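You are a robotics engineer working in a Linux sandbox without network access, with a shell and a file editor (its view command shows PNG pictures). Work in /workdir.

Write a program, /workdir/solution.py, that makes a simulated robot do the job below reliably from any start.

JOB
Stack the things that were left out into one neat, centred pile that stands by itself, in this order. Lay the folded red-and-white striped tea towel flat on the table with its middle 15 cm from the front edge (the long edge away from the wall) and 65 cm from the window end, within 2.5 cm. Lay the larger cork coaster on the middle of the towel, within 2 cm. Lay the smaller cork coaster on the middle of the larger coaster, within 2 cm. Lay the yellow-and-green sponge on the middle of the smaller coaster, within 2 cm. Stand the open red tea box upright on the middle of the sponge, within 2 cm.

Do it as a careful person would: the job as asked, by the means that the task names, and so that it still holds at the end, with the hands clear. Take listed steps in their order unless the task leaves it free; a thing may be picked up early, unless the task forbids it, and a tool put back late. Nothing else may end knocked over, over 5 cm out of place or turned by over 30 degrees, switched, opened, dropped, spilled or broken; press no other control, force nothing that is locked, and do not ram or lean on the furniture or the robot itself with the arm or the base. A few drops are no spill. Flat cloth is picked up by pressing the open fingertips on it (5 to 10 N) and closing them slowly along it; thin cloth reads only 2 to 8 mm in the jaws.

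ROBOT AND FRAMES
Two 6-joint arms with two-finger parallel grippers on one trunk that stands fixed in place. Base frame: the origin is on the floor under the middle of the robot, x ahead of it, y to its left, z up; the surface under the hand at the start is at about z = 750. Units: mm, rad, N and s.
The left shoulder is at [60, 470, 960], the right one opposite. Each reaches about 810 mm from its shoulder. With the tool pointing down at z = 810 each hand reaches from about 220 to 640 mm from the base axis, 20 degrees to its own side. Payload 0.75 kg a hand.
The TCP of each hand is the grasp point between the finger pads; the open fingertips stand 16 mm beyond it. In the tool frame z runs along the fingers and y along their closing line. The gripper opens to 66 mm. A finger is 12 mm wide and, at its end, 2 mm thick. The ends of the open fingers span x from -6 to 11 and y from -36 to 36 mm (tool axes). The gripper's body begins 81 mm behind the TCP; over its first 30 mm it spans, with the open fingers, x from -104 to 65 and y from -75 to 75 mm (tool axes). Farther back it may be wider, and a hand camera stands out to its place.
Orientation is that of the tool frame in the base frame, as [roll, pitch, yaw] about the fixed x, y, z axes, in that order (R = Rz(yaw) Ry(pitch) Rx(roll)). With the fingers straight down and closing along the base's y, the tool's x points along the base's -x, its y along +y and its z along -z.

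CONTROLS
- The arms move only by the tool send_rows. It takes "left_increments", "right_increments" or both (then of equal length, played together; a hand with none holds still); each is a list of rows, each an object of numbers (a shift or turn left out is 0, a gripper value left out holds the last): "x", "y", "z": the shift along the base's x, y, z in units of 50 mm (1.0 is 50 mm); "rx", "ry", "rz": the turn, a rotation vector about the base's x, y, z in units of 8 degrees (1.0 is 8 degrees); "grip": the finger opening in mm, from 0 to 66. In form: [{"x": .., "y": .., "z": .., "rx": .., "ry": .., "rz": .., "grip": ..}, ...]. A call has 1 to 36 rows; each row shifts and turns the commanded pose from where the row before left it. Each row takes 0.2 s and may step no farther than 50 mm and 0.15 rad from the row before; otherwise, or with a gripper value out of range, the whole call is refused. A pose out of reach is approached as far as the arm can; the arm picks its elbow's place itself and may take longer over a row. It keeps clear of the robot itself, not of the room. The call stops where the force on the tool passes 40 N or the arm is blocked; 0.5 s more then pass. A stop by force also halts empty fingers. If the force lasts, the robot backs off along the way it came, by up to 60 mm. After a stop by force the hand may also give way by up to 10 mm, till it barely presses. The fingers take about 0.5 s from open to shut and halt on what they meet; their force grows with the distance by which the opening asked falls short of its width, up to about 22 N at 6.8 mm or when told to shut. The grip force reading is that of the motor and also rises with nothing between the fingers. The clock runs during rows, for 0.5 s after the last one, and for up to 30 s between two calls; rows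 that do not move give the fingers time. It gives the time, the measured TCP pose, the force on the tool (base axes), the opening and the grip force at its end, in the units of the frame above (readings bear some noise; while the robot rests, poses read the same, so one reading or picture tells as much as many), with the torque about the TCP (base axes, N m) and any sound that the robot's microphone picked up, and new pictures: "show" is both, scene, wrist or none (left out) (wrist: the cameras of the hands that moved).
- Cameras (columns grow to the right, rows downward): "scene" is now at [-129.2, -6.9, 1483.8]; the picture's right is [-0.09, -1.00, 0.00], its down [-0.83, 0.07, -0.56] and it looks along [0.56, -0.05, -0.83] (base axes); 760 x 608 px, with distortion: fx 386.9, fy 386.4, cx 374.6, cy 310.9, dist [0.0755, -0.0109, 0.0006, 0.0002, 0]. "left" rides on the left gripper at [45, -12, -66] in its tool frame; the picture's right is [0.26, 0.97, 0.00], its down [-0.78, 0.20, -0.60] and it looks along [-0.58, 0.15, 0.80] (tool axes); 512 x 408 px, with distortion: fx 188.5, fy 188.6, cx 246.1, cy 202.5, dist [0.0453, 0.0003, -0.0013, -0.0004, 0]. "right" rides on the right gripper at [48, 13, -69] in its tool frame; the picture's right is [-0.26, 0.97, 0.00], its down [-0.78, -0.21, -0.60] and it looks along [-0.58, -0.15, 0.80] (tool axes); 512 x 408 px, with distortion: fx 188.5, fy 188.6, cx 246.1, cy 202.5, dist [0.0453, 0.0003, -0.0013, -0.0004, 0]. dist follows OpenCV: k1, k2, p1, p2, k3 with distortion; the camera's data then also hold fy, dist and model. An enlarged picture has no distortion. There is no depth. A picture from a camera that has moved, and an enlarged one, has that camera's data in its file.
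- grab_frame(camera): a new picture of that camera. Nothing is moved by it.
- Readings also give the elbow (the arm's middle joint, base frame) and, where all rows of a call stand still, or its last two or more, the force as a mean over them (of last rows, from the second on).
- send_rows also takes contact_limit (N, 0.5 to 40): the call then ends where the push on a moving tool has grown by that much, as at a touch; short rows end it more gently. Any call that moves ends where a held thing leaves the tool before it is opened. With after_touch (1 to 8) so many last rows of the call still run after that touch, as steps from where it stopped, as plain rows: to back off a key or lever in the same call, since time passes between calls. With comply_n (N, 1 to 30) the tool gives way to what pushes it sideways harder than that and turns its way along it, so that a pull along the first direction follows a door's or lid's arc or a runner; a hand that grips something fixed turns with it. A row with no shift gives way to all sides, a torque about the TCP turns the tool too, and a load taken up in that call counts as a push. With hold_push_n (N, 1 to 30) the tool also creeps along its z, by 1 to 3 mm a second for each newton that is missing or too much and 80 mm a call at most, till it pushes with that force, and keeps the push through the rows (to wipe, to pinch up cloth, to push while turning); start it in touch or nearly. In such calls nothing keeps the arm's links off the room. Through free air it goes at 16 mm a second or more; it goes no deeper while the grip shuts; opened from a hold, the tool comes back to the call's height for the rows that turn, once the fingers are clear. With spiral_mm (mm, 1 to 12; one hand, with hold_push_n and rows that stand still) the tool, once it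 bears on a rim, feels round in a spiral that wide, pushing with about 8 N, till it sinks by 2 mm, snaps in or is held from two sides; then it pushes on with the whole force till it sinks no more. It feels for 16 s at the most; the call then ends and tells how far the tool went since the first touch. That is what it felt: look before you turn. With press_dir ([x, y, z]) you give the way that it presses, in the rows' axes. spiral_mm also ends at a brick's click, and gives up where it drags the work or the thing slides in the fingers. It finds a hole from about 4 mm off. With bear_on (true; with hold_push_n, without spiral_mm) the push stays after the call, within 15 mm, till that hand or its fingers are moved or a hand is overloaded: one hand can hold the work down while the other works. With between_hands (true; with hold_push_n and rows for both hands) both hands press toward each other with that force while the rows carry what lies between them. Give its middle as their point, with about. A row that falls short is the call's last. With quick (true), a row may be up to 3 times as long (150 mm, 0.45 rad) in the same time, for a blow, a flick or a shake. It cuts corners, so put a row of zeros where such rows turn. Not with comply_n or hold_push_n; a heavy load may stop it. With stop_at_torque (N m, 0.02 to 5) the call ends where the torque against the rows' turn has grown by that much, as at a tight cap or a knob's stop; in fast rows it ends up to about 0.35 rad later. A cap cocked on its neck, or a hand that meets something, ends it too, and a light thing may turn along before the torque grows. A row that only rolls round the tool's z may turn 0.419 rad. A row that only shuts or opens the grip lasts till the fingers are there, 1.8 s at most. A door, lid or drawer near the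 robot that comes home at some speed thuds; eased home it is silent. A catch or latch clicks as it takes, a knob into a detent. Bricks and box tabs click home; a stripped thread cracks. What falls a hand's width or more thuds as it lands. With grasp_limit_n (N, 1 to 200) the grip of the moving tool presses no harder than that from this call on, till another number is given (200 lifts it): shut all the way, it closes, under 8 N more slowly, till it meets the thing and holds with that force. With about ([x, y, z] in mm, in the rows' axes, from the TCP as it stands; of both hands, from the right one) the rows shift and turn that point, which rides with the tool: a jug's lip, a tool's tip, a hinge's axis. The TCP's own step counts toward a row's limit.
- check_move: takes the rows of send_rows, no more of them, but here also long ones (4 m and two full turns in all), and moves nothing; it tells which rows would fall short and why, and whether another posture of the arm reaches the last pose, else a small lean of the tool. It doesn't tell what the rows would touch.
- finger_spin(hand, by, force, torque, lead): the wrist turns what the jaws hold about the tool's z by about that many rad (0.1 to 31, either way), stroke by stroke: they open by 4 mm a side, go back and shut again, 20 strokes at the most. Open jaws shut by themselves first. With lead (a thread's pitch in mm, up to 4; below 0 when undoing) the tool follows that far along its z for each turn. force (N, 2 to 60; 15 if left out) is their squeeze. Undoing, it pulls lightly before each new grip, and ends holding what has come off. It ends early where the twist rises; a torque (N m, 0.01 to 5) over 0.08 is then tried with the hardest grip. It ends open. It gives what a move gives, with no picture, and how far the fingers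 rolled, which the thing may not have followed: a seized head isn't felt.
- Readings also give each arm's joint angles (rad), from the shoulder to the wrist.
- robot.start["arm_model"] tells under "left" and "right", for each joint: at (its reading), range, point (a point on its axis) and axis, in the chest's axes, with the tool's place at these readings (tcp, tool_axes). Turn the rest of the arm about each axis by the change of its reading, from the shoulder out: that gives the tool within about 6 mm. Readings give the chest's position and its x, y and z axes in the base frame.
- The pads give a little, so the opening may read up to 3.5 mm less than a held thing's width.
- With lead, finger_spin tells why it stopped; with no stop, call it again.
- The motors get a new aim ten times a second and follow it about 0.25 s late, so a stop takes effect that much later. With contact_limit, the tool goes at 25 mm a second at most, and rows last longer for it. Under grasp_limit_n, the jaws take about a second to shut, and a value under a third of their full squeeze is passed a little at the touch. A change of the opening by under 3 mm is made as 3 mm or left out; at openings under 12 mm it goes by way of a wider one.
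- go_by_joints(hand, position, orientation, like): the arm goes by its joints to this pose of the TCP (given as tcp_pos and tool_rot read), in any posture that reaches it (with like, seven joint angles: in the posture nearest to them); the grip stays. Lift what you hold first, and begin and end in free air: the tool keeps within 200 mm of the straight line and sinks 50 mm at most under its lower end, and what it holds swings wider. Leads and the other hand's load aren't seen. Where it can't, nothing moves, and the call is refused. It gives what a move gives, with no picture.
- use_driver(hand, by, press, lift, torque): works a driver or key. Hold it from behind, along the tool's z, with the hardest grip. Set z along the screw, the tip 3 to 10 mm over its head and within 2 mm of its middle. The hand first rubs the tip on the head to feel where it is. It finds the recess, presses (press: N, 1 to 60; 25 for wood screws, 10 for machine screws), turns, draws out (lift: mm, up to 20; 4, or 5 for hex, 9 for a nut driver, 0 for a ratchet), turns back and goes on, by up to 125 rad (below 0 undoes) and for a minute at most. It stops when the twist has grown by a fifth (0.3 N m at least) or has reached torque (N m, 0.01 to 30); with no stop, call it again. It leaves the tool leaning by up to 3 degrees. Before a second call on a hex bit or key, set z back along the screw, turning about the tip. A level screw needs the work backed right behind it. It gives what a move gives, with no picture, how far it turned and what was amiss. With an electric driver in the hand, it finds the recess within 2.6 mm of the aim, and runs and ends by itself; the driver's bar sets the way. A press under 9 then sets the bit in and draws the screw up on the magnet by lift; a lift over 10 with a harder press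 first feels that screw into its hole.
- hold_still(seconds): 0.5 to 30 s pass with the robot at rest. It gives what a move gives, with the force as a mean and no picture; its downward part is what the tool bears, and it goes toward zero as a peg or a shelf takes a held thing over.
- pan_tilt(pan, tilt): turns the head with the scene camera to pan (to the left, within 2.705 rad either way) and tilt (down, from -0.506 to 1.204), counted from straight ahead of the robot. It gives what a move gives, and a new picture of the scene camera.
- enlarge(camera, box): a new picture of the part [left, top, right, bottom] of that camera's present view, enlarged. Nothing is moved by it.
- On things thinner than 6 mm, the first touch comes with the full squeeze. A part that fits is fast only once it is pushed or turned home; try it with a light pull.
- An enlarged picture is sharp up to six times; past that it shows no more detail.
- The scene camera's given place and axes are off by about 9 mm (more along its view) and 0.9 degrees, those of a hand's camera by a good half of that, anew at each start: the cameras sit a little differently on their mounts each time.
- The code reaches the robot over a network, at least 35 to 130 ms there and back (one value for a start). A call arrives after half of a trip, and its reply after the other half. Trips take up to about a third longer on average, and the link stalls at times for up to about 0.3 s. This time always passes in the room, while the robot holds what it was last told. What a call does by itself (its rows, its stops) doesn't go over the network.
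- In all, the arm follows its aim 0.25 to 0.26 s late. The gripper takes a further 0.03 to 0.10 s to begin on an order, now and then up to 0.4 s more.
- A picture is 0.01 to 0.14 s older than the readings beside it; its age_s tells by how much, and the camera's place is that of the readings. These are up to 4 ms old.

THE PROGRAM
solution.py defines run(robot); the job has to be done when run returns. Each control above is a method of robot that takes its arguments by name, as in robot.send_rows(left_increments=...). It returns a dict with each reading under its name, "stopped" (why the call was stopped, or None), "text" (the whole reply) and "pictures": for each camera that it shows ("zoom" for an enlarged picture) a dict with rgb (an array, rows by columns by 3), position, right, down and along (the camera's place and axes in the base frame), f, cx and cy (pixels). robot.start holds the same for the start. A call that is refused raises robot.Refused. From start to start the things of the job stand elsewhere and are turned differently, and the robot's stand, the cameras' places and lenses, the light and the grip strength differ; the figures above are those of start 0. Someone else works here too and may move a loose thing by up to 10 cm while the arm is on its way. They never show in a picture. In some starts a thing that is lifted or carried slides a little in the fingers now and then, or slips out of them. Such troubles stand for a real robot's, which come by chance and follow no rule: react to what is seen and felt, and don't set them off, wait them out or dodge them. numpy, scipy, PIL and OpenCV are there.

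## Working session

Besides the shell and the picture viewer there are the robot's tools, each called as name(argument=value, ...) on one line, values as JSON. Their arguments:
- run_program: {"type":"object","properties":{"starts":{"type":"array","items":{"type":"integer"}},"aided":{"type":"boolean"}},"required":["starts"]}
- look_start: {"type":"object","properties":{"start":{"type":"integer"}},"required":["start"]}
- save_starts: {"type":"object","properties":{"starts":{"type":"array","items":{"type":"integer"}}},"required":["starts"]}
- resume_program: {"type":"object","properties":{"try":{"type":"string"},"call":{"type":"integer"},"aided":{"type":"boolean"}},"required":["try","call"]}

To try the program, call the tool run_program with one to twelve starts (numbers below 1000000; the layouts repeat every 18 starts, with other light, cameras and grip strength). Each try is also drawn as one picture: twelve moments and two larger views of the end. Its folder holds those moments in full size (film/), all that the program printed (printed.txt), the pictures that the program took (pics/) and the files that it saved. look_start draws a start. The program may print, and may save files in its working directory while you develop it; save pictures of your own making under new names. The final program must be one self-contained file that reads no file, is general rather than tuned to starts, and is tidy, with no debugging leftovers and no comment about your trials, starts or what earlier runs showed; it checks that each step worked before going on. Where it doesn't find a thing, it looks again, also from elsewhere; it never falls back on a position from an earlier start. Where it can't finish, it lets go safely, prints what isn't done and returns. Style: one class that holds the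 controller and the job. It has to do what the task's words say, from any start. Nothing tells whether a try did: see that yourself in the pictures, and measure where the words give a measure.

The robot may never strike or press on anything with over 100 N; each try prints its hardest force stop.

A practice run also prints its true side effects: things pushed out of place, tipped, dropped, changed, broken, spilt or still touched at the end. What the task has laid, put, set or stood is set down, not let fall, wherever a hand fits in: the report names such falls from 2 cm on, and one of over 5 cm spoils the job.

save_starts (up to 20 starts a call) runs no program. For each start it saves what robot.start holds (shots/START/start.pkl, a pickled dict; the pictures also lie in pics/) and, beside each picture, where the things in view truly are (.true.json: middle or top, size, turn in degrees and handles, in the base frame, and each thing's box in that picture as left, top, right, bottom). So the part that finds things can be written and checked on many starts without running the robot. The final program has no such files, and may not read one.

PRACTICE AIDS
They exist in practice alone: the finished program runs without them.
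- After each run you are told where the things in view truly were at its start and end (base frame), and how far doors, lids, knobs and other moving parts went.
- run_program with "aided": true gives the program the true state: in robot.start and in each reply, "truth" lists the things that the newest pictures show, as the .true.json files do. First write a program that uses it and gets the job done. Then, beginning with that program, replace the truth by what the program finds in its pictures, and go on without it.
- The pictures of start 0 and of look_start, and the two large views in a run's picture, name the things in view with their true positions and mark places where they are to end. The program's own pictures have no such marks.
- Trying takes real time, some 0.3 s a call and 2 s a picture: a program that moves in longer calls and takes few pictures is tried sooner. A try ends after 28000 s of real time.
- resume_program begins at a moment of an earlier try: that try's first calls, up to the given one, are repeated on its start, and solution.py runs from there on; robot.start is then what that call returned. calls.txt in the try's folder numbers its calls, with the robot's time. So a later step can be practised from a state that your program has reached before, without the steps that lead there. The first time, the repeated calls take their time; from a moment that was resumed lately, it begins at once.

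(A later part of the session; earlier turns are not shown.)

```bash
cd /workdir/dev; sed -n 760,1207p final.py
```

```text
    def find_goal(self, towel):
        """The towel's place, measured from the table's window end and front edge.

        Where the robot's own stand may hide the front edge, the hand's camera looks at it.
        """
        window = table_edge(self.scene, np.array([towel.at[0] + 200, 0, TABLE]), -LEFT, 1100, 250)
        front = table_edge(self.scene, np.array([towel.at[0] + 50, 0, TABLE]), -AHEAD, 500, 400)
        if front.at[0] < STAND_SHADOW:
            self.hidden = [np.array([front.at[0] - 50, towel.at[1], TABLE]) + slab(100, 300, 1, 0)]
            towel = self.confirm(TOWEL, towel, 20)
            self.swing_to('left', np.array([front.at[0] + 25, towel.at[1], 990.]), tool(-15 * DEG, 90 * DEG))
            view = self.hand_look('left', TOWEL, towel, 56.)
            blank_out(view, body(TOWEL, towel), 6)
            edge = table_edge(view, at_height(towel.at, TABLE), -AHEAD, 400, 200, faint=.7)
            front.at = front.at + front.normal * np.clip((edge.at - front.at) @ front.normal, 0, 45)
            self.skew['left'], self.offset['left'] = np.eye(3), np.zeros(3)
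            self.park('left')
            self.confirm(TOWEL, towel, 5)
        normals = np.array([window.normal, front.normal])
        reaches = [window.at @ window.normal - FROM_WINDOW, front.at @ front.normal - FROM_FRONT]
        return np.r_[np.linalg.solve(normals[:, :2], reaches), TABLE]

    def slide_towel(self, towel, place, spin=0.):
        """Presses the open fingertips on the towel and slides it to a place, turning it by spin.

        A towel that may already bear something is pressed on its border, guided by the hand's camera.
        """
        azimuth, top = bearing(place - SHOULDER['left']) - spin, towel.at + TOWEL.half * UP
        if self.pile:
            azimuth += wrap(bearing(towel.rot[:, 0]) - azimuth, TOWEL.period)
            top = top - 65 * heading(azimuth)
        rot = tool(azimuth, 78 * DEG)
        self.swing_to('left', top + 140 * UP, rot)
        if self.pile:
            self.move('left', top + 100 * UP, rot, grip=OPEN)
            self.hand_look('left', TOWEL, towel, 42.)
        self.move('left', top + 15 * UP, rot, grip=OPEN)
        if not self.pile:
            towel = self.confirm(TOWEL, towel, 10)
        pressing = dict(hold_push_n=6, press_dir=[0, 0, -1])
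        try:
            self.play({'left': [{}] * 8}, **pressing)
            for _ in range(3):
                tip, rot = self.pose('left')
                self.play({'left': rows_for(at_height(place - towel.at, 0), UP * spin, 10.) + [{}]}, **pressing)
                moved = at_height(self.pose('left')[0] - tip, 0)
                towel, spin = self.measure(TOWEL, towel.at + moved, turn(UP * spin) @ towel.rot, least=.25), 0.
                if not towel or apart(towel.at, place) < 5:
                    break
        finally:
            self.lift_off('left')

    def lay_towel(self, towel):
        """Slides the towel, which lies flat already, to its place and squares it to the table."""
        if self.goal is None:
            self.goal = self.find_goal(towel)
        self.slide_towel(towel, self.goal, -wrap(bearing(towel.rot[:, 0]), TOWEL.period))

    def follow_towel(self):
        """Looks where the pile's towel is now, and tells how far that is from its place."""
        before = self.pile[0][1]
        now = self.measure(TOWEL, before.at, before.rot, 70., least=.3) or self.find(TOWEL)
        if apart(now.at, before.at) > 5:
            spin = turn(UP * wrap(bearing(now.rot[:, 0]) - bearing(before.rot[:, 0]), TOWEL.period))
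            self.pile = [(kind, Record(at=now.at + spin @ (seen.at - before.at), rot=spin @ seen.rot))
                         for kind, seen in self.pile]
        return apart(now.at, self.goal)

    # ------------------------------------------------------------ carrying

    def take_hold(self, hand):
        self.holder, self.trail = hand, []
        self.check_hold(hand)

    def in_hand(self, hand, seen):
        """How a thing sits in the hand."""
        tip, rot = self.pose(hand)
        return Record(at=rot.T @ (seen.at - tip), rot=rot.T @ seen.rot)

    def carry(self, hand, kind, held, spin=0.):
        """Carries the held thing low over the table, forth or back first, and lifts it only beside the pile.

        On the way it is turned by half of spin; the hand's orientation for the whole turn is returned.
        """
        tip, rot = self.pose(hand)
        (x, y, z), target = tip + rot @ held.at, self.top()
        side, high = np.clip(y, target[1] - 190, target[1] + 190), target[2] + kind.half + 26
        if side == y:
            way = [(x, y, high), (target[0], y, high)]
        else:
            way = [(x, y, z + 28), (target[0], y, z + 28), (target[0], side, z + 28), (target[0], side, high)]
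        for leg, place in enumerate(way):
            turned = turn(UP * spin / 2 * min(leg, 1)) @ rot
            self.move(hand, place - turned @ held.at, turned, step=12., free=False)
        return turn(UP * spin) @ rot

    def watch(self, hand, kind, held, freedom=1.):
        """How the thing sits in the hand now, as far as the scene camera can tell."""
        tip, rot = self.pose(hand)
        rise, *tilt = freedom * np.array(kind.play)
        seen = self.measure(kind, tip + rot @ held.at, rot @ held.rot, 44., rise, tilt, least=.3)
        return self.in_hand(hand, seen) if seen else held

    def lower(self, hand, kind, held, rot, normal, gaps, azimuth=None):
        """Lowers the held thing on to the pile by way of the gaps, correcting for how it sits."""
        for gap in gaps:
            rot = onto((rot @ held.rot)[:, 2], normal) @ rot
            if azimuth is not None:
                rot = turn(UP * wrap(azimuth - bearing((rot @ held.rot)[:, 0]), kind.period)) @ rot
            tip = self.top() + (depth(kind, rot @ held.rot) + gap) * UP - rot @ held.at
            if gap == gaps[-1]:
                self.move(hand, tip, rot, step=4., free=False)
            else:
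                self.settle(hand, tip, rot, 2.5)
                held = self.watch(hand, kind, held, 1. if gap == gaps[0] else .3)
        return held

    # ------------------------------------------------------------ coasters

    def pinch_coaster(self, hand, coaster, azimuth, opening):
        """Takes a coaster by a free part of its rim, with the fingers nearly in its plane, and lifts it."""
        normal = coaster.rot[:, 2]
        rot, inward = onto(UP, normal) @ rim_tool(hand, azimuth, 20 * DEG), onto(UP, normal) @ heading(azimuth)
        self.swing_to(hand, at_height(coaster.at - 110 * inward + 60 * normal, 960), rot)
        self.grip(hand, opening)
        for back, up, span in ((105, 50, 63.), (72, 10, 14.), (58, 3, 10.)):
            self.settle(hand, coaster.at - back * inward + up * normal, rot, span / 4, step=12.)
            self.hand_look(hand, COASTER, coaster, span)
        self.settle(hand, coaster.at - 40.5 * inward + .5 * normal, rot, 2., step=6.)
        self.grip(hand, *(width for width in (50, 38, 28, 20, 14, 0) if width < opening), wait=4, grasp_limit_n=200)
        self.take_hold(hand)
        self.underway = True
        self.move(hand, self.pose(hand)[0] + 50 * at_height(normal, 1), rot, step=10., free=False)
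        return Record(at=41 * UP, rot=onto(UP, LEFT * SIDE[hand]))

    def set_down_coaster(self, hand, held, azimuth):
        """Lays the pinched coaster on the pile far rim first and draws the fingers out from it."""
        inward, rot = heading(azimuth), rim_tool(hand, azimuth, 24 * DEG)
        self.lower(hand, COASTER, held, rot, turn(24 * DEG * np.cross(UP, inward)) @ UP, (90, 14, -3))
        tip, rot = self.pose(hand)
        self.holder, self.underway = None, False
        self.move(hand, tip + 6 * inward, rot, count=15, grip=60, free=False)
        self.move(hand, tip - 25 * inward + 3 * UP, rot, step=5., free=False)
        self.move(hand, tip - 35 * inward + 70 * UP, rot, grip=OPEN)
        self.swing_to(hand, tip - 35 * inward + 170 * UP, rim_tool(hand, azimuth, 50 * DEG))

    def lay_coaster(self, coaster):
        """Takes a coaster from the stand whose top it overhangs, or from where it has fallen."""
        if coaster.at[2] < RAISED:
            self.underway = True
            box = self.find(BOX)
            posts = self.stands + [box.at + k * lengthwise(box) + BOX.half * UP for k in (-40, 0, 40)]
            return (self.lay_leaning_coaster if tilt_of(coaster) > STEEP else self.lay_flat_coaster)(coaster, posts)
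        held = self.pinch_coaster('left', coaster, bearing(coaster.at - SHOULDER['left']) - 13 * DEG, OPEN)
        rot = rim_tool('left', -50 * DEG, 24 * DEG)
        self.move('left', at_height(self.top(), self.pose('left')[0][2] - 20) - rot @ held.at, rot, free=False)
        self.set_down_coaster('left', held, -50 * DEG)

    # ------------------------------------------------------------ fallen coasters

    def lay_leaning_coaster(self, coaster, posts):
        """Pinches a coaster that leans on a stand by its side, with the hand that has room there."""
        normal, frame = coaster.rot[:, 2], onto(UP, coaster.rot[:, 2])

        def ease_of_pinch(hand, aside):
            azimuth = bearing(normal) + aside * DEG
            tips = [coaster.at + frame @ (up * UP - back * heading(azimuth)) for back, up in ((41, 0), (105, 50))]
            room = room_for(hand, tips, frame @ rim_tool(hand, azimuth, 20 * DEG), posts)
            return room, room - abs(abs(aside) - 20 - .6 * tilt_of(coaster) / DEG) / 5

        def ease_of_laying(azimuth):
            tips = [self.top() - 37 * heading(azimuth) + 20 * UP]
            return room_for(hand, tips, rim_tool(hand, azimuth, 24 * DEG), posts) + abs(azimuth)

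        hand, aside = max(product(SIDE, range(-78, 79, 6)), key=lambda way: ease_of_pinch(*way)[1])
        if ease_of_pinch(hand, aside)[0] < -8:
            raise RuntimeError('the hands have no room at the coaster')
        azimuth = max(SIDE[hand] * DEG * np.array([5, 20, 35, 50]), key=ease_of_laying)
        held = self.pinch_coaster(hand, coaster, bearing(normal) + aside * DEG, 26.)
        tip, rot = self.pose(hand)
        self.swing_to(hand, at_height(tip, 980), rot)
        self.swing_to(hand, self.top() - 37 * heading(azimuth) + 190 * UP, rim_tool(hand, azimuth, 24 * DEG))
        self.set_down_coaster(hand, held, azimuth)

    def under_towel(self, point, margin):
        """Whether a point on the table is covered by the towel or within a margin of it."""
        towel = self.pile[0][1]
        beyond = np.abs((point - towel.at) @ towel.rot)[:2] - 78
        return point[2] < towel.at[2] and np.linalg.norm(np.maximum(beyond, 0)) < margin

    def point_at(self, hand, coaster, spot, rot, lookout):
        """Brings the shut fingers to just above a spot at a flat coaster, seen first from above the lookout."""
        under = [body(COASTER, seen) for _, seen in self.pile[1:] if apart(seen.at, coaster.at) < 60]
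        cork = variant(COASTER, shape=(np.vstack([body(COASTER, coaster)] + under) - coaster.at) @ coaster.rot)
        self.swing_to(hand, self.in_reach(hand, lookout + 170 * UP, rot), rot)
        self.move(hand, self.in_reach(hand, lookout + 125 * UP, rot), rot, grip=OPEN)
        self.hand_look(hand, cork, coaster, 42.)
        self.grip(hand, 0, grasp_limit_n=200)
        self.settle(hand, lookout + 40 * UP, rot, 4., step=12.)
        self.hand_look(hand, cork, coaster, 14.)
        self.settle(hand, spot + 16 * UP, rot, 2.5, step=8.)

    def best_clasp(self, coaster, posts):
        """For each hand, its way outward from the coaster and how it leans; nothing if they have no room.

        The hands must be nearly level with each other, within reach and clear of the posts.
        """
        def leans(hand, angle):
            outward = heading((angle - 90 * SIDE[hand]) * DEG)
            slope = abs(outward @ coaster.rot[:, 2])
            tips = [place + 55 * outward for place in (coaster.at, self.top())]
            if self.under_towel(coaster.at + 62 * onto(UP, coaster.rot[:, 2]) @ outward, 8):
                return
            for out, back in product((12, 22, 32), (0, 12, 24)):
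                rot = Rotation.from_euler('xyz', [SIDE[hand] * out, -back, angle], True).as_matrix() @ DOWN
                yield Record(outward=outward, rot=rot, out=out, room=room_for(hand, tips, rot, posts),
                             strain=(abs(out - 24) + back + abs(angle) / 2 + 100 * slope) / 30)

        pairs = [(left, right) for angle in range(-60, 46, 15)
                 for left, right in product(leans('left', angle), leans('right', angle)) if left.out + right.out > 40]
        best = max((pair for pair in pairs if min(lean.room for lean in pair) > 0), default=(),
                   key=lambda pair: min(lean.room for lean in pair) - sum(lean.strain for lean in pair))
        return dict(zip(SIDE, best))

    def best_push(self, coaster, posts):
        """A hand, its orientation and its way for pushing a coaster to where it can be clasped, or else nearer."""
        pushers = list(product(SIDE, [tool(azimuth * DEG, pitch * DEG) for pitch in (75, 62)
                                      for azimuth in (0, -20, 20, -40, 40, -60, 60)]))
        options = []
        for angle, length in product(range(0, 360, 15), (30, 55, 80, 105)):
            way = heading(angle * DEG)
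            end, tips = coaster.at + length * way, [coaster.at + k * way for k in (-66, length - 52)]
            if self.under_towel(end, 50) or end[0] < min(coaster.at[0], self.goal[0] - FROM_FRONT + 50) or any(
                    apart(spot, post) < min(apart(coaster.at, post), 95)
                    for spot in ((coaster.at + end) / 2, end) for post in posts):
                continue
            room, hand, rot = max(((room_for(hand, tips, rot, posts), hand, rot) for hand, rot in pushers),
                                  key=lambda pusher: pusher[0])
            if room > 0:
                rooms = [lean.room for lean in self.best_clasp(Record(at=end, rot=np.eye(3)), posts).values()]
                merit = min(room, *rooms) - length / 40 if rooms else room - apart(end, self.goal)
                options.append((merit, hand, rot, *tips))
        if not options:
            raise RuntimeError('the hands have no room at the coaster')
        return max(options, key=lambda option: option[0])[1:]

    def make_room(self, coaster, posts):
        """Slides the towel out of the way or, once that is done, pushes the coaster by its rim."""
        towel, aside = self.pile[0][1], self.goal + [-30, 100, 0]
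        if apart(towel.at, aside) > 30:
            return self.slide_towel(towel, aside)
        hand, rot, start, end = self.best_push(coaster, posts)
        self.point_at(hand, coaster, start, rot, coaster.at - 30 * heading(bearing(rot[:, 2])))
        self.touch_down(hand, start, rot)
        self.move_both({hand: end - start}, 4.)
        self.move_both({hand: 8 * unit(start - end) + 30 * UP}, 6.)

    def touch_down(self, hand, spot, rot):
        """Lowers the fingertips past a spot till they barely press on what is under it."""
        for deep in (4, 7, 10, 13):
            self.move(hand, spot - deep * UP, rot, step=4., free=False)
            if self.pose(hand)[0][2] > spot[2] - deep + 2:
                break

    def clasp_coaster(self, coaster, clasp):
        """Sets the shut fingers of both hands down beside a coaster and moves them in till its rim halts them."""
        rims = {hand: coaster.at + 62 * onto(UP, coaster.rot[:, 2]) @ lean.outward for hand, lean in clasp.items()}
        for hand, lean in clasp.items():
            self.point_at(hand, coaster, rims[hand], lean.rot, rims[hand])
        for hand, lean in clasp.items():
            self.touch_down(hand, rims[hand], lean.rot)
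        lag = np.inf
        for inward in [11] + [1.5] * 10:
            self.move_both({hand: -inward * lean.outward for hand, lean in clasp.items()}, 3.)
            before, lag = lag, sum((self.tcp(hand)[0] - self.wish[hand][0]) @ clasp[hand].outward for hand in SIDE)
            if lag > max(7.5, before + 1.5):
                return
        raise RuntimeError('the coaster is not between the hands')

    def lay_flat_coaster(self, coaster, posts):
        """Lifts a coaster that has no free rim between both hands and lays it on the pile."""
        coaster = self.measure(COASTER, coaster.at, coaster.rot, 12., 4., (8, 8), least=.2) or coaster
        clasp = self.best_clasp(coaster, posts)
        if not clasp:
            return self.make_room(coaster, posts)
        self.clasp_coaster(coaster, clasp)
        place = at_height(coaster.at, max(self.top()[2], coaster.at[2]) + 22)
        self.move_both({hand: place - coaster.at - 50 * UP * (onto(UP, coaster.rot[:, 2]) @ lean.outward)
                        for hand, lean in clasp.items()}, 6.)
        for gap, within in ((20, 15), (8, 30)):
            seen = self.measure(COASTER, place, None, 20., 6., (10, 10), least=.2) or Record(at=place, rot=np.eye(3))
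            if np.linalg.norm(seen.at - place) > within:
                raise RuntimeError('the coaster has not come along')
            place = self.top() + (depth(COASTER, seen.rot) / 2 + gap) * UP
            self.move_both(dict.fromkeys(SIDE, place - seen.at), 6.)
        self.move_both({hand: 22 * lean.outward for hand, lean in clasp.items()}, 4.)
        self.underway = False

    # ------------------------------------------------------------ sponge

    def best_corner(self, sponge):
        """A top corner of the sponge and the tool's orientation for it.

        Best is one that faces the robot and the pile, within reach and clear of the coasters' stands.
        """
        options = []
        for signs in np.array([[1, 1, 0], [1, -1, 0], [-1, 1, 0], [-1, -1, 0]]):
            corner = sponge.at + sponge.rot @ (signs * [48, 33, 0]) + SPONGE.half * UP
            inward = heading(bearing(-sponge.rot @ signs))
            crowded = any(apart(corner, stand) < 130 for stand in self.stands)
            for pitch in (76, 64, 52):
                rot = tool(bearing(inward), pitch * DEG)
                far = stretch('left', corner + 26 * inward + 50 * UP - rot @ TIP, rot) > .97
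                options.append((pitch + inward @ [40, 12, 0] - 200 * crowded - 400 * far, corner, inward, rot))
        return max(options, key=lambda option: option[0])[1:]

    def take_sponge(self, sponge):
        """Pinches the sponge across a corner, as it is as wide as the open jaws."""
        corner, inward, rot = self.best_corner(sponge)
        self.swing_to('left', self.in_reach('left', corner + 150 * UP, rot), rot)
        self.grip('left', OPEN)
        for up, span in ((50, 56.), (12, 14.)):
            self.settle('left', corner + 20 * inward + up * UP, rot, span / 4)
            self.hand_look('left', SPONGE, sponge, span)
        self.settle('left', corner + 20 * inward - 24 * UP, rot, 2.5, step=6.)
        self.move('left', corner + 26 * inward - 24 * UP, rot, step=4., free=False)
        self.grip('left', 50, 38)
        if self.squeeze('left') < 2.8:
            self.grip('left', 33)
        self.take_hold('left')
        return self.in_hand('left', sponge)

    def release_sponge(self, held):
        """Backs out of the sponge's corner and sees that it doesn't cling to a finger."""
        self.holder = None
        tip, rot = self.pose('left')
        outward = -heading(bearing(rot[:, 2]))
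        for _ in range(3):
            self.grip('left', 46, 56, OPEN)
            lying = self.measure(SPONGE, self.top() + SPONGE.half * UP, rot @ held.rot, least=.25)
            self.move('left', tip + 14 * outward + 3 * UP, rot, step=4., free=False)
            self.move('left', tip + 22 * outward + 22 * UP, rot, step=6., free=False)
            again = lying and self.measure(SPONGE, lying.at, lying.rot, least=.25)
            if not lying or (again and apart(again.at, lying.at) < 9):
                return
            self.move('left', tip + 14 * outward, rot, step=6., free=False)
            self.move('left', tip, rot, step=4., free=False)
            self.grip('left', 50)
        raise RuntimeError('the sponge clings to a finger')

    def lay_sponge(self, sponge):
        """Lays the sponge along the table, turned so that the hand ends on its own side of the pile."""
        held = self.take_sponge(sponge)
        azimuth = bearing(self.pose('left')[1][:, 2])
        spin = wrap(azimuth - bearing(sponge.rot[:, 0]), 180 * DEG) - 90 * DEG - azimuth
        rot = self.carry('left', SPONGE, held, spin)
        self.release_sponge(self.lower('left', SPONGE, held, rot, UP, (26, 12, 2), 90 * DEG))

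    # ------------------------------------------------------------ tea box

    def aim_right_hand(self, rot):
        """Learns where the right hand really is from one look at the sponge on the pile."""
        above = self.top() + [-10, -70, 170]
        self.swing_to('right', self.in_reach('right', above, rot), rot)
        if self.right_aim is None:
            self.move('right', self.top() + [0, -25, 70], rot, grip=OPEN)
            self.hand_look('right', *self.pile[-1], 56.)
            self.right_aim = self.skew['right'], self.offset['right']
            self.move('right', self.in_reach('right', above, rot), rot)
        self.skew['right'], self.offset['right'] = self.right_aim

    def lay_box(self, box):
        """Carries the open box by its near wall and stands it along the sponge."""
        along = lengthwise(box)
        rot = tool(bearing(along), 62 * DEG)
        wall = box.at - 28 * np.cross(along, UP) + BOX.half * UP
        self.aim_right_hand(rot)
        self.move('right', self.in_reach('right', wall + 100 * UP, rot), rot, step=30.)
        self.move('right', wall + 50 * UP, rot, grip=42)
        self.settle('right', wall + 18 * UP, rot, 2.5)
        self.confirm(BOX, box, 6)
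        self.move('right', wall - 22 * UP, rot, step=6., free=False)
        self.grip('right', 0, wait=7, grasp_limit_n=10)
        self.take_hold('right')
        held = self.in_hand('right', box)
        rot = self.carry('right', BOX, held)
        self.lower('right', BOX, held, rot, UP, (26, 9, -3), bearing(self.pile[-1][1].rot[:, 0]))
        self.holder = None
        self.grip('right', 16, 23, 30)
        tip, rot = self.pose('right')
        self.move('right', tip + 60 * UP, rot, step=6., free=False)

    # ------------------------------------------------------------ the job

    def let_go(self):
        """Puts back what a hand still holds, the way it came, and takes the hands away."""
        holder, self.holder = self.holder, None
        if holder and self.holds(holder):
            for tip, rot in reversed(self.trail):
                self.move(holder, tip, rot, step=10., free=False)
            self.grip(holder, min(self.opening(holder) + 25, OPEN))
        for hand in SIDE:
            tip, rot = self.pose(hand)
            if tip[2] < 920:
                self.move(hand, self.in_reach(hand, tip - 45 * rot[:, 2], rot), rot, step=8., free=False)
            self.park(hand)

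    def stack(self, kind, lay):
        """Lays a thing on the pile, and anew until it is seen to lie centred there.

        A low pile that has been shifted is drawn back by its towel.
        """
        seen = astray = None
        for _ in range(TRIES):
            try:
                if astray:
                    self.slide_towel(self.pile[0][1], self.goal)
                else:
                    lay(seen or self.find(kind))
            except RuntimeError as trouble:
                print('Looking again, as %s.' % trouble)
            self.let_go()
            astray = (kind is COASTER or kind is SPONGE) and self.follow_towel() > CENTRED + 5 and not self.underway
            seen = self.goal is not None and self.on_pile(kind)
            if seen and apart(seen.at, self.top()) < CENTRED and not self.underway and not astray:
                self.pile.append((kind, seen))
                return
        raise RuntimeError('the %s does not come to its place' % kind.name)

    def run(self):
        ways = [self.lay_towel, self.lay_coaster, self.lay_coaster, self.lay_sponge, self.lay_box]
        try:
            self.calibrate()
            for kind, lay in zip(ORDER, ways):
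                self.stack(kind, lay)
            if self.follow_towel() > CENTRED + 10:
                raise RuntimeError('the pile has shifted from its place')
            print('The pile stands.')
        except RuntimeError as trouble:
            with suppress(RuntimeError):
                self.let_go()
            print('Not done, as %s.' % trouble)
            for kind in ORDER[len(self.pile):]:
                print('Not in its place: %s.' % kind.name)


def run(robot):
    PileJob(robot).run()
```

```bash
cd /workdir; cat start0/pics/000_scene.true.json 2>/dev/null | head -60; ls start0/pics; ls runs | tail -20; cat dev/x5.py; cat dev/x6.py; cat dev/tail.py; cat dev/mk.py
```

```text
000_left.json
000_left.png
000_right.json
000_right.png
000_scene.json
000_scene.png
052_start8
053_start8
054_start85
054_start86
054_start87
054_start88
054_start89
054_start90
055_start87
056_start87
057_start100
057_start91
057_start92
057_start93
057_start94
057_start99
058_start0
058_start13
058_start15
058_start3
def EXPERIMENT(job):
    job.let_go()
    for h in SIDE: job.grip(h, OPEN)
    job.calibrate()
    towel = job.find(TOWEL); job.goal = at_height(towel.at, TABLE); job.pile = [(TOWEL, towel)]
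    x0 = round((towel.at[0] - 150) / 50) * 50
    T = [np.array(t['centre']) for t in _T['truth'] if 'towel' in t['name']][0]; d = at_height(towel.at - T, 0)
    job.stands = [np.array([x0 + 300, -100, 848.]) + d, np.array([x0 + 350, 70, 853.]) + d]
    job.survey()
    if not any(t['centre'][2] > 840 for t in _T['truth'] if 'coaster' in t['name']): job.pile.append((COASTER, job.measure(COASTER, job.top() + 3 * UP)))
    job.underway = True
    try:
        job.stack(COASTER, job.lay_coaster); print('laid')
    except RuntimeError as e: print('FAILED', e)
def EXPERIMENT(job):
    rng = np.random.RandomState(int(abs(job.tcp('left')[0].sum()) * 10))
    done, play = set(), job.play
    def slipping(rows, **k):
        own = rows.get('left', [])
        if job.holder == 'left' and job.underway and len(own) > 11 and len(job.pile) not in done:
            done.add(len(job.pile)); n = int(rng.uniform(.3, .95) * len(own)); _say('== opening in row', n, 'of', len(own))
            own[n]['grip'] = 14.; play({'left': own[:n + 3]}); job.aim['left'] = job.tcp('left'); job.grip('left', 0)
            job.check_hold('left')
        return play(rows, **k)
    job.play = slipping
    del ORDER[3:]
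    job.run()


# ======== development tail (not part of the final program) ========
import re, pickle, traceback, time
np.set_printoptions(precision=1, suppress=True, linewidth=200)
_LOG, _VIEWS, _T = [], [], {}
def _say(*a): _LOG.append(re.sub(r'\[ +', '[', re.sub(' +', ' ', ' '.join(str(x) for x in a))))
_fit, _make, _edge = fit, make_view, table_edge
def make_view(p):
    v = _make(p); v.no = len(_VIEWS); _VIEWS.append(dict(picture=p, fits=[], state=_T.get('state'), truth=_T.get('truth'), call=_T.get('n'))); return v
def fit(view, mask, parts, at, rot, *a, **k):
    r = _fit(view, mask, parts, at, rot, *a, **k); V = _VIEWS[view.no]
    V['blind'] = np.packbits(view.blind > 0); V['cam'] = (view.position, view.axes)
    V['fits'].append(dict(px=[outline(view, r.at + p @ r.rot.T)[1] for p in parts], at=r.at, rot=r.rot, at0=at, rot0=rot, support=r.support, share=r.share)); return r
def table_edge(*a, **k):
    r = _edge(*a, **k); _say('   edge', r.at, r.normal * 100); return r
def _brief(x):
    if isinstance(x, Record):
        if hasattr(x, 'name'): return x.name
        if hasattr(x, 'no'): return 'view%d' % x.no
        if hasattr(x, 'at'): return '<%s yaw %.0f tilt %.1f%s>' % (x.at, bearing(x.rot[:, 0]) / DEG, np.arccos(np.clip(x.rot[2, 2], -1, 1)) / DEG, ' sup %.2f sh %.2f' % (x.support, x.share) if hasattr(x, 'share') else '')
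    if isinstance(x, np.ndarray) and x.ndim == 2: return 'R'
    if isinstance(x, dict): return ' '.join('%s out %s z %s w %.0f' % (h[0], l.outward[:2], l.rot[:, 2] * 100, l.room) for h, l in x.items())
    if isinstance(x, list): return '[' + ', '.join(_brief(y) for y in x) + ']'
    return str(x)
def _true(kind, near):
    c = [t for t in _T.get('truth') or [] if kind.name in t['name']]
    if not c: return ''
    t = min(c, key=lambda t: np.linalg.norm(np.array(t['centre']) - near)); return 'TRUE %s yaw %s tilt %s' % (t['centre'], t.get('yaw'), t.get('tilt'))
def _wrap(name):
    f = getattr(PileJob, name)
    def g(self, *a, **k):
        if name.startswith(('lay_', 'take_s', 'pinch', 'slide', 'let_go', 'lower', 'clasp', 'make_room', 'point_at', 'set_down', 'release')): _say('==', name, *map(_brief, [x for x in a[:3] if not isinstance(x, list)]))
        try: r = f(self, *a, **k)
        except Exception as e:
            if not getattr(e, 'told', 0): _say('!!', name, repr(e)); e.told = 1
            raise
        if name in ('move', 'swing_to', 'grip'):
            h = a[0]; _say('  #%d' % _T['n'], name, h[0], self.pose(h)[0], '' if name == 'grip' else self.pose(h)[0] - a[1], 'F', np.round(self.state[h + '_wrist_force']), 'op', self.opening(h), self.state[h + '_grasp_force'], np.round(self.joints(h) / DEG).astype(int))
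        elif name == 'move_both':
            for h in SIDE: _say('  #%d' % _T['n'], 'both', h[0], self.pose(h)[0], self.tcp(h)[0] - self.wish[h][0], 'F', np.round(self.state[h + '_wrist_force']))
        elif name == 'measure': _say(' v%d measure' % (len(_VIEWS) - 1), a[0].name, 'exp', a[1], _brief(r), _true(a[0], a[1]))
        elif name == 'hand_look': F = _VIEWS[-1]['fits'][-1]; _say(' v%d look' % (len(_VIEWS) - 1), a[1].name, 'off', self.offset[a[0]], 'skew', turn_of(self.skew[a[0]]) / DEG, 'sup %.2f sh %.2f' % (F['support'], F['share']), 'mount %.2f' % self.mount[a[0]].share, self.mount[a[0]].at)
        elif name == 'calibrate': _say('head', turn_of(self.head_turn) / DEG * 10, self.head_shift)
        elif name in ('find_goal', 'watch'): _say('  ', name, _brief(r))
        elif name == 'measure_fallen': _say('  ', name, _brief(a[0]), '->', r and '%s n %s hover %.0f' % (r.at, r.rot[:, 2] * 100, self.hover(r)))
        return r
    setattr(PileJob, name, g)
for _n in [n for n in vars(PileJob) if n in ('move', 'swing_to', 'grip', 'measure', 'hand_look', 'hand_view', 'calibrate', 'find_goal', 'watch', 'slide_towel', 'let_go', 'lower') or n.startswith(('lay_', 'take_s', 'pinch', 'clasp_c', 'move_both', 'make_room', 'point_at', 'set_down', 'release', 'measure_fallen'))]: _wrap(_n)
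_call = PileJob.call
def _logged(self, control, **k):
    r = _call(self, control, **k); _T['n'] = _T.get('n', 0) + 1; _T['state'] = {k: v for k, v in self.state.items() if k not in ('pictures', 'text', 'truth', 'arm_model')}
    if r.get('pictures'): _T['truth'] = r.get('truth')
    if r.get('stopped'): _say('  STOP', r['stopped'][:75], '|', r['text'][:0])
    if 'out of reach' in r.get('text', ''): _say('  STOP short', [l[:150] for l in r['text'].split('\n') if 'out of reach' in l])
    if 'sound' in r and r['sound']: _say('  SOUND', r['sound'])
    return r
PileJob.call = _logged
def run(robot):
    job = PileJob(robot)
    try: (EXPERIMENT if 'EXPERIMENT' in globals() else PileJob.run)(job)
    except Exception: _say(traceback.format_exc()); print(traceback.format_exc()[-400:])
    finally:
        _say('t', job.state['t']); open('log.txt', 'w').write('\n'.join(_LOG) + '\n')
        for V in _VIEWS: V['picture'] = dict(V['picture'], rgb=cv2.imencode('.png', V['picture']['rgb'])[1])
        pickle.dump(_VIEWS, open('views.pkl', 'wb'))
import sys
s=open('/workdir/dev/final.py').read()
if 'clean' not in sys.argv:
    s+=open('/workdir/dev/tail.py').read()
    for f in sys.argv[1:]: s+='\n'+open(f).read()
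open('/workdir/solution.py','w').write(s); compile(s,'solution.py','exec')
```

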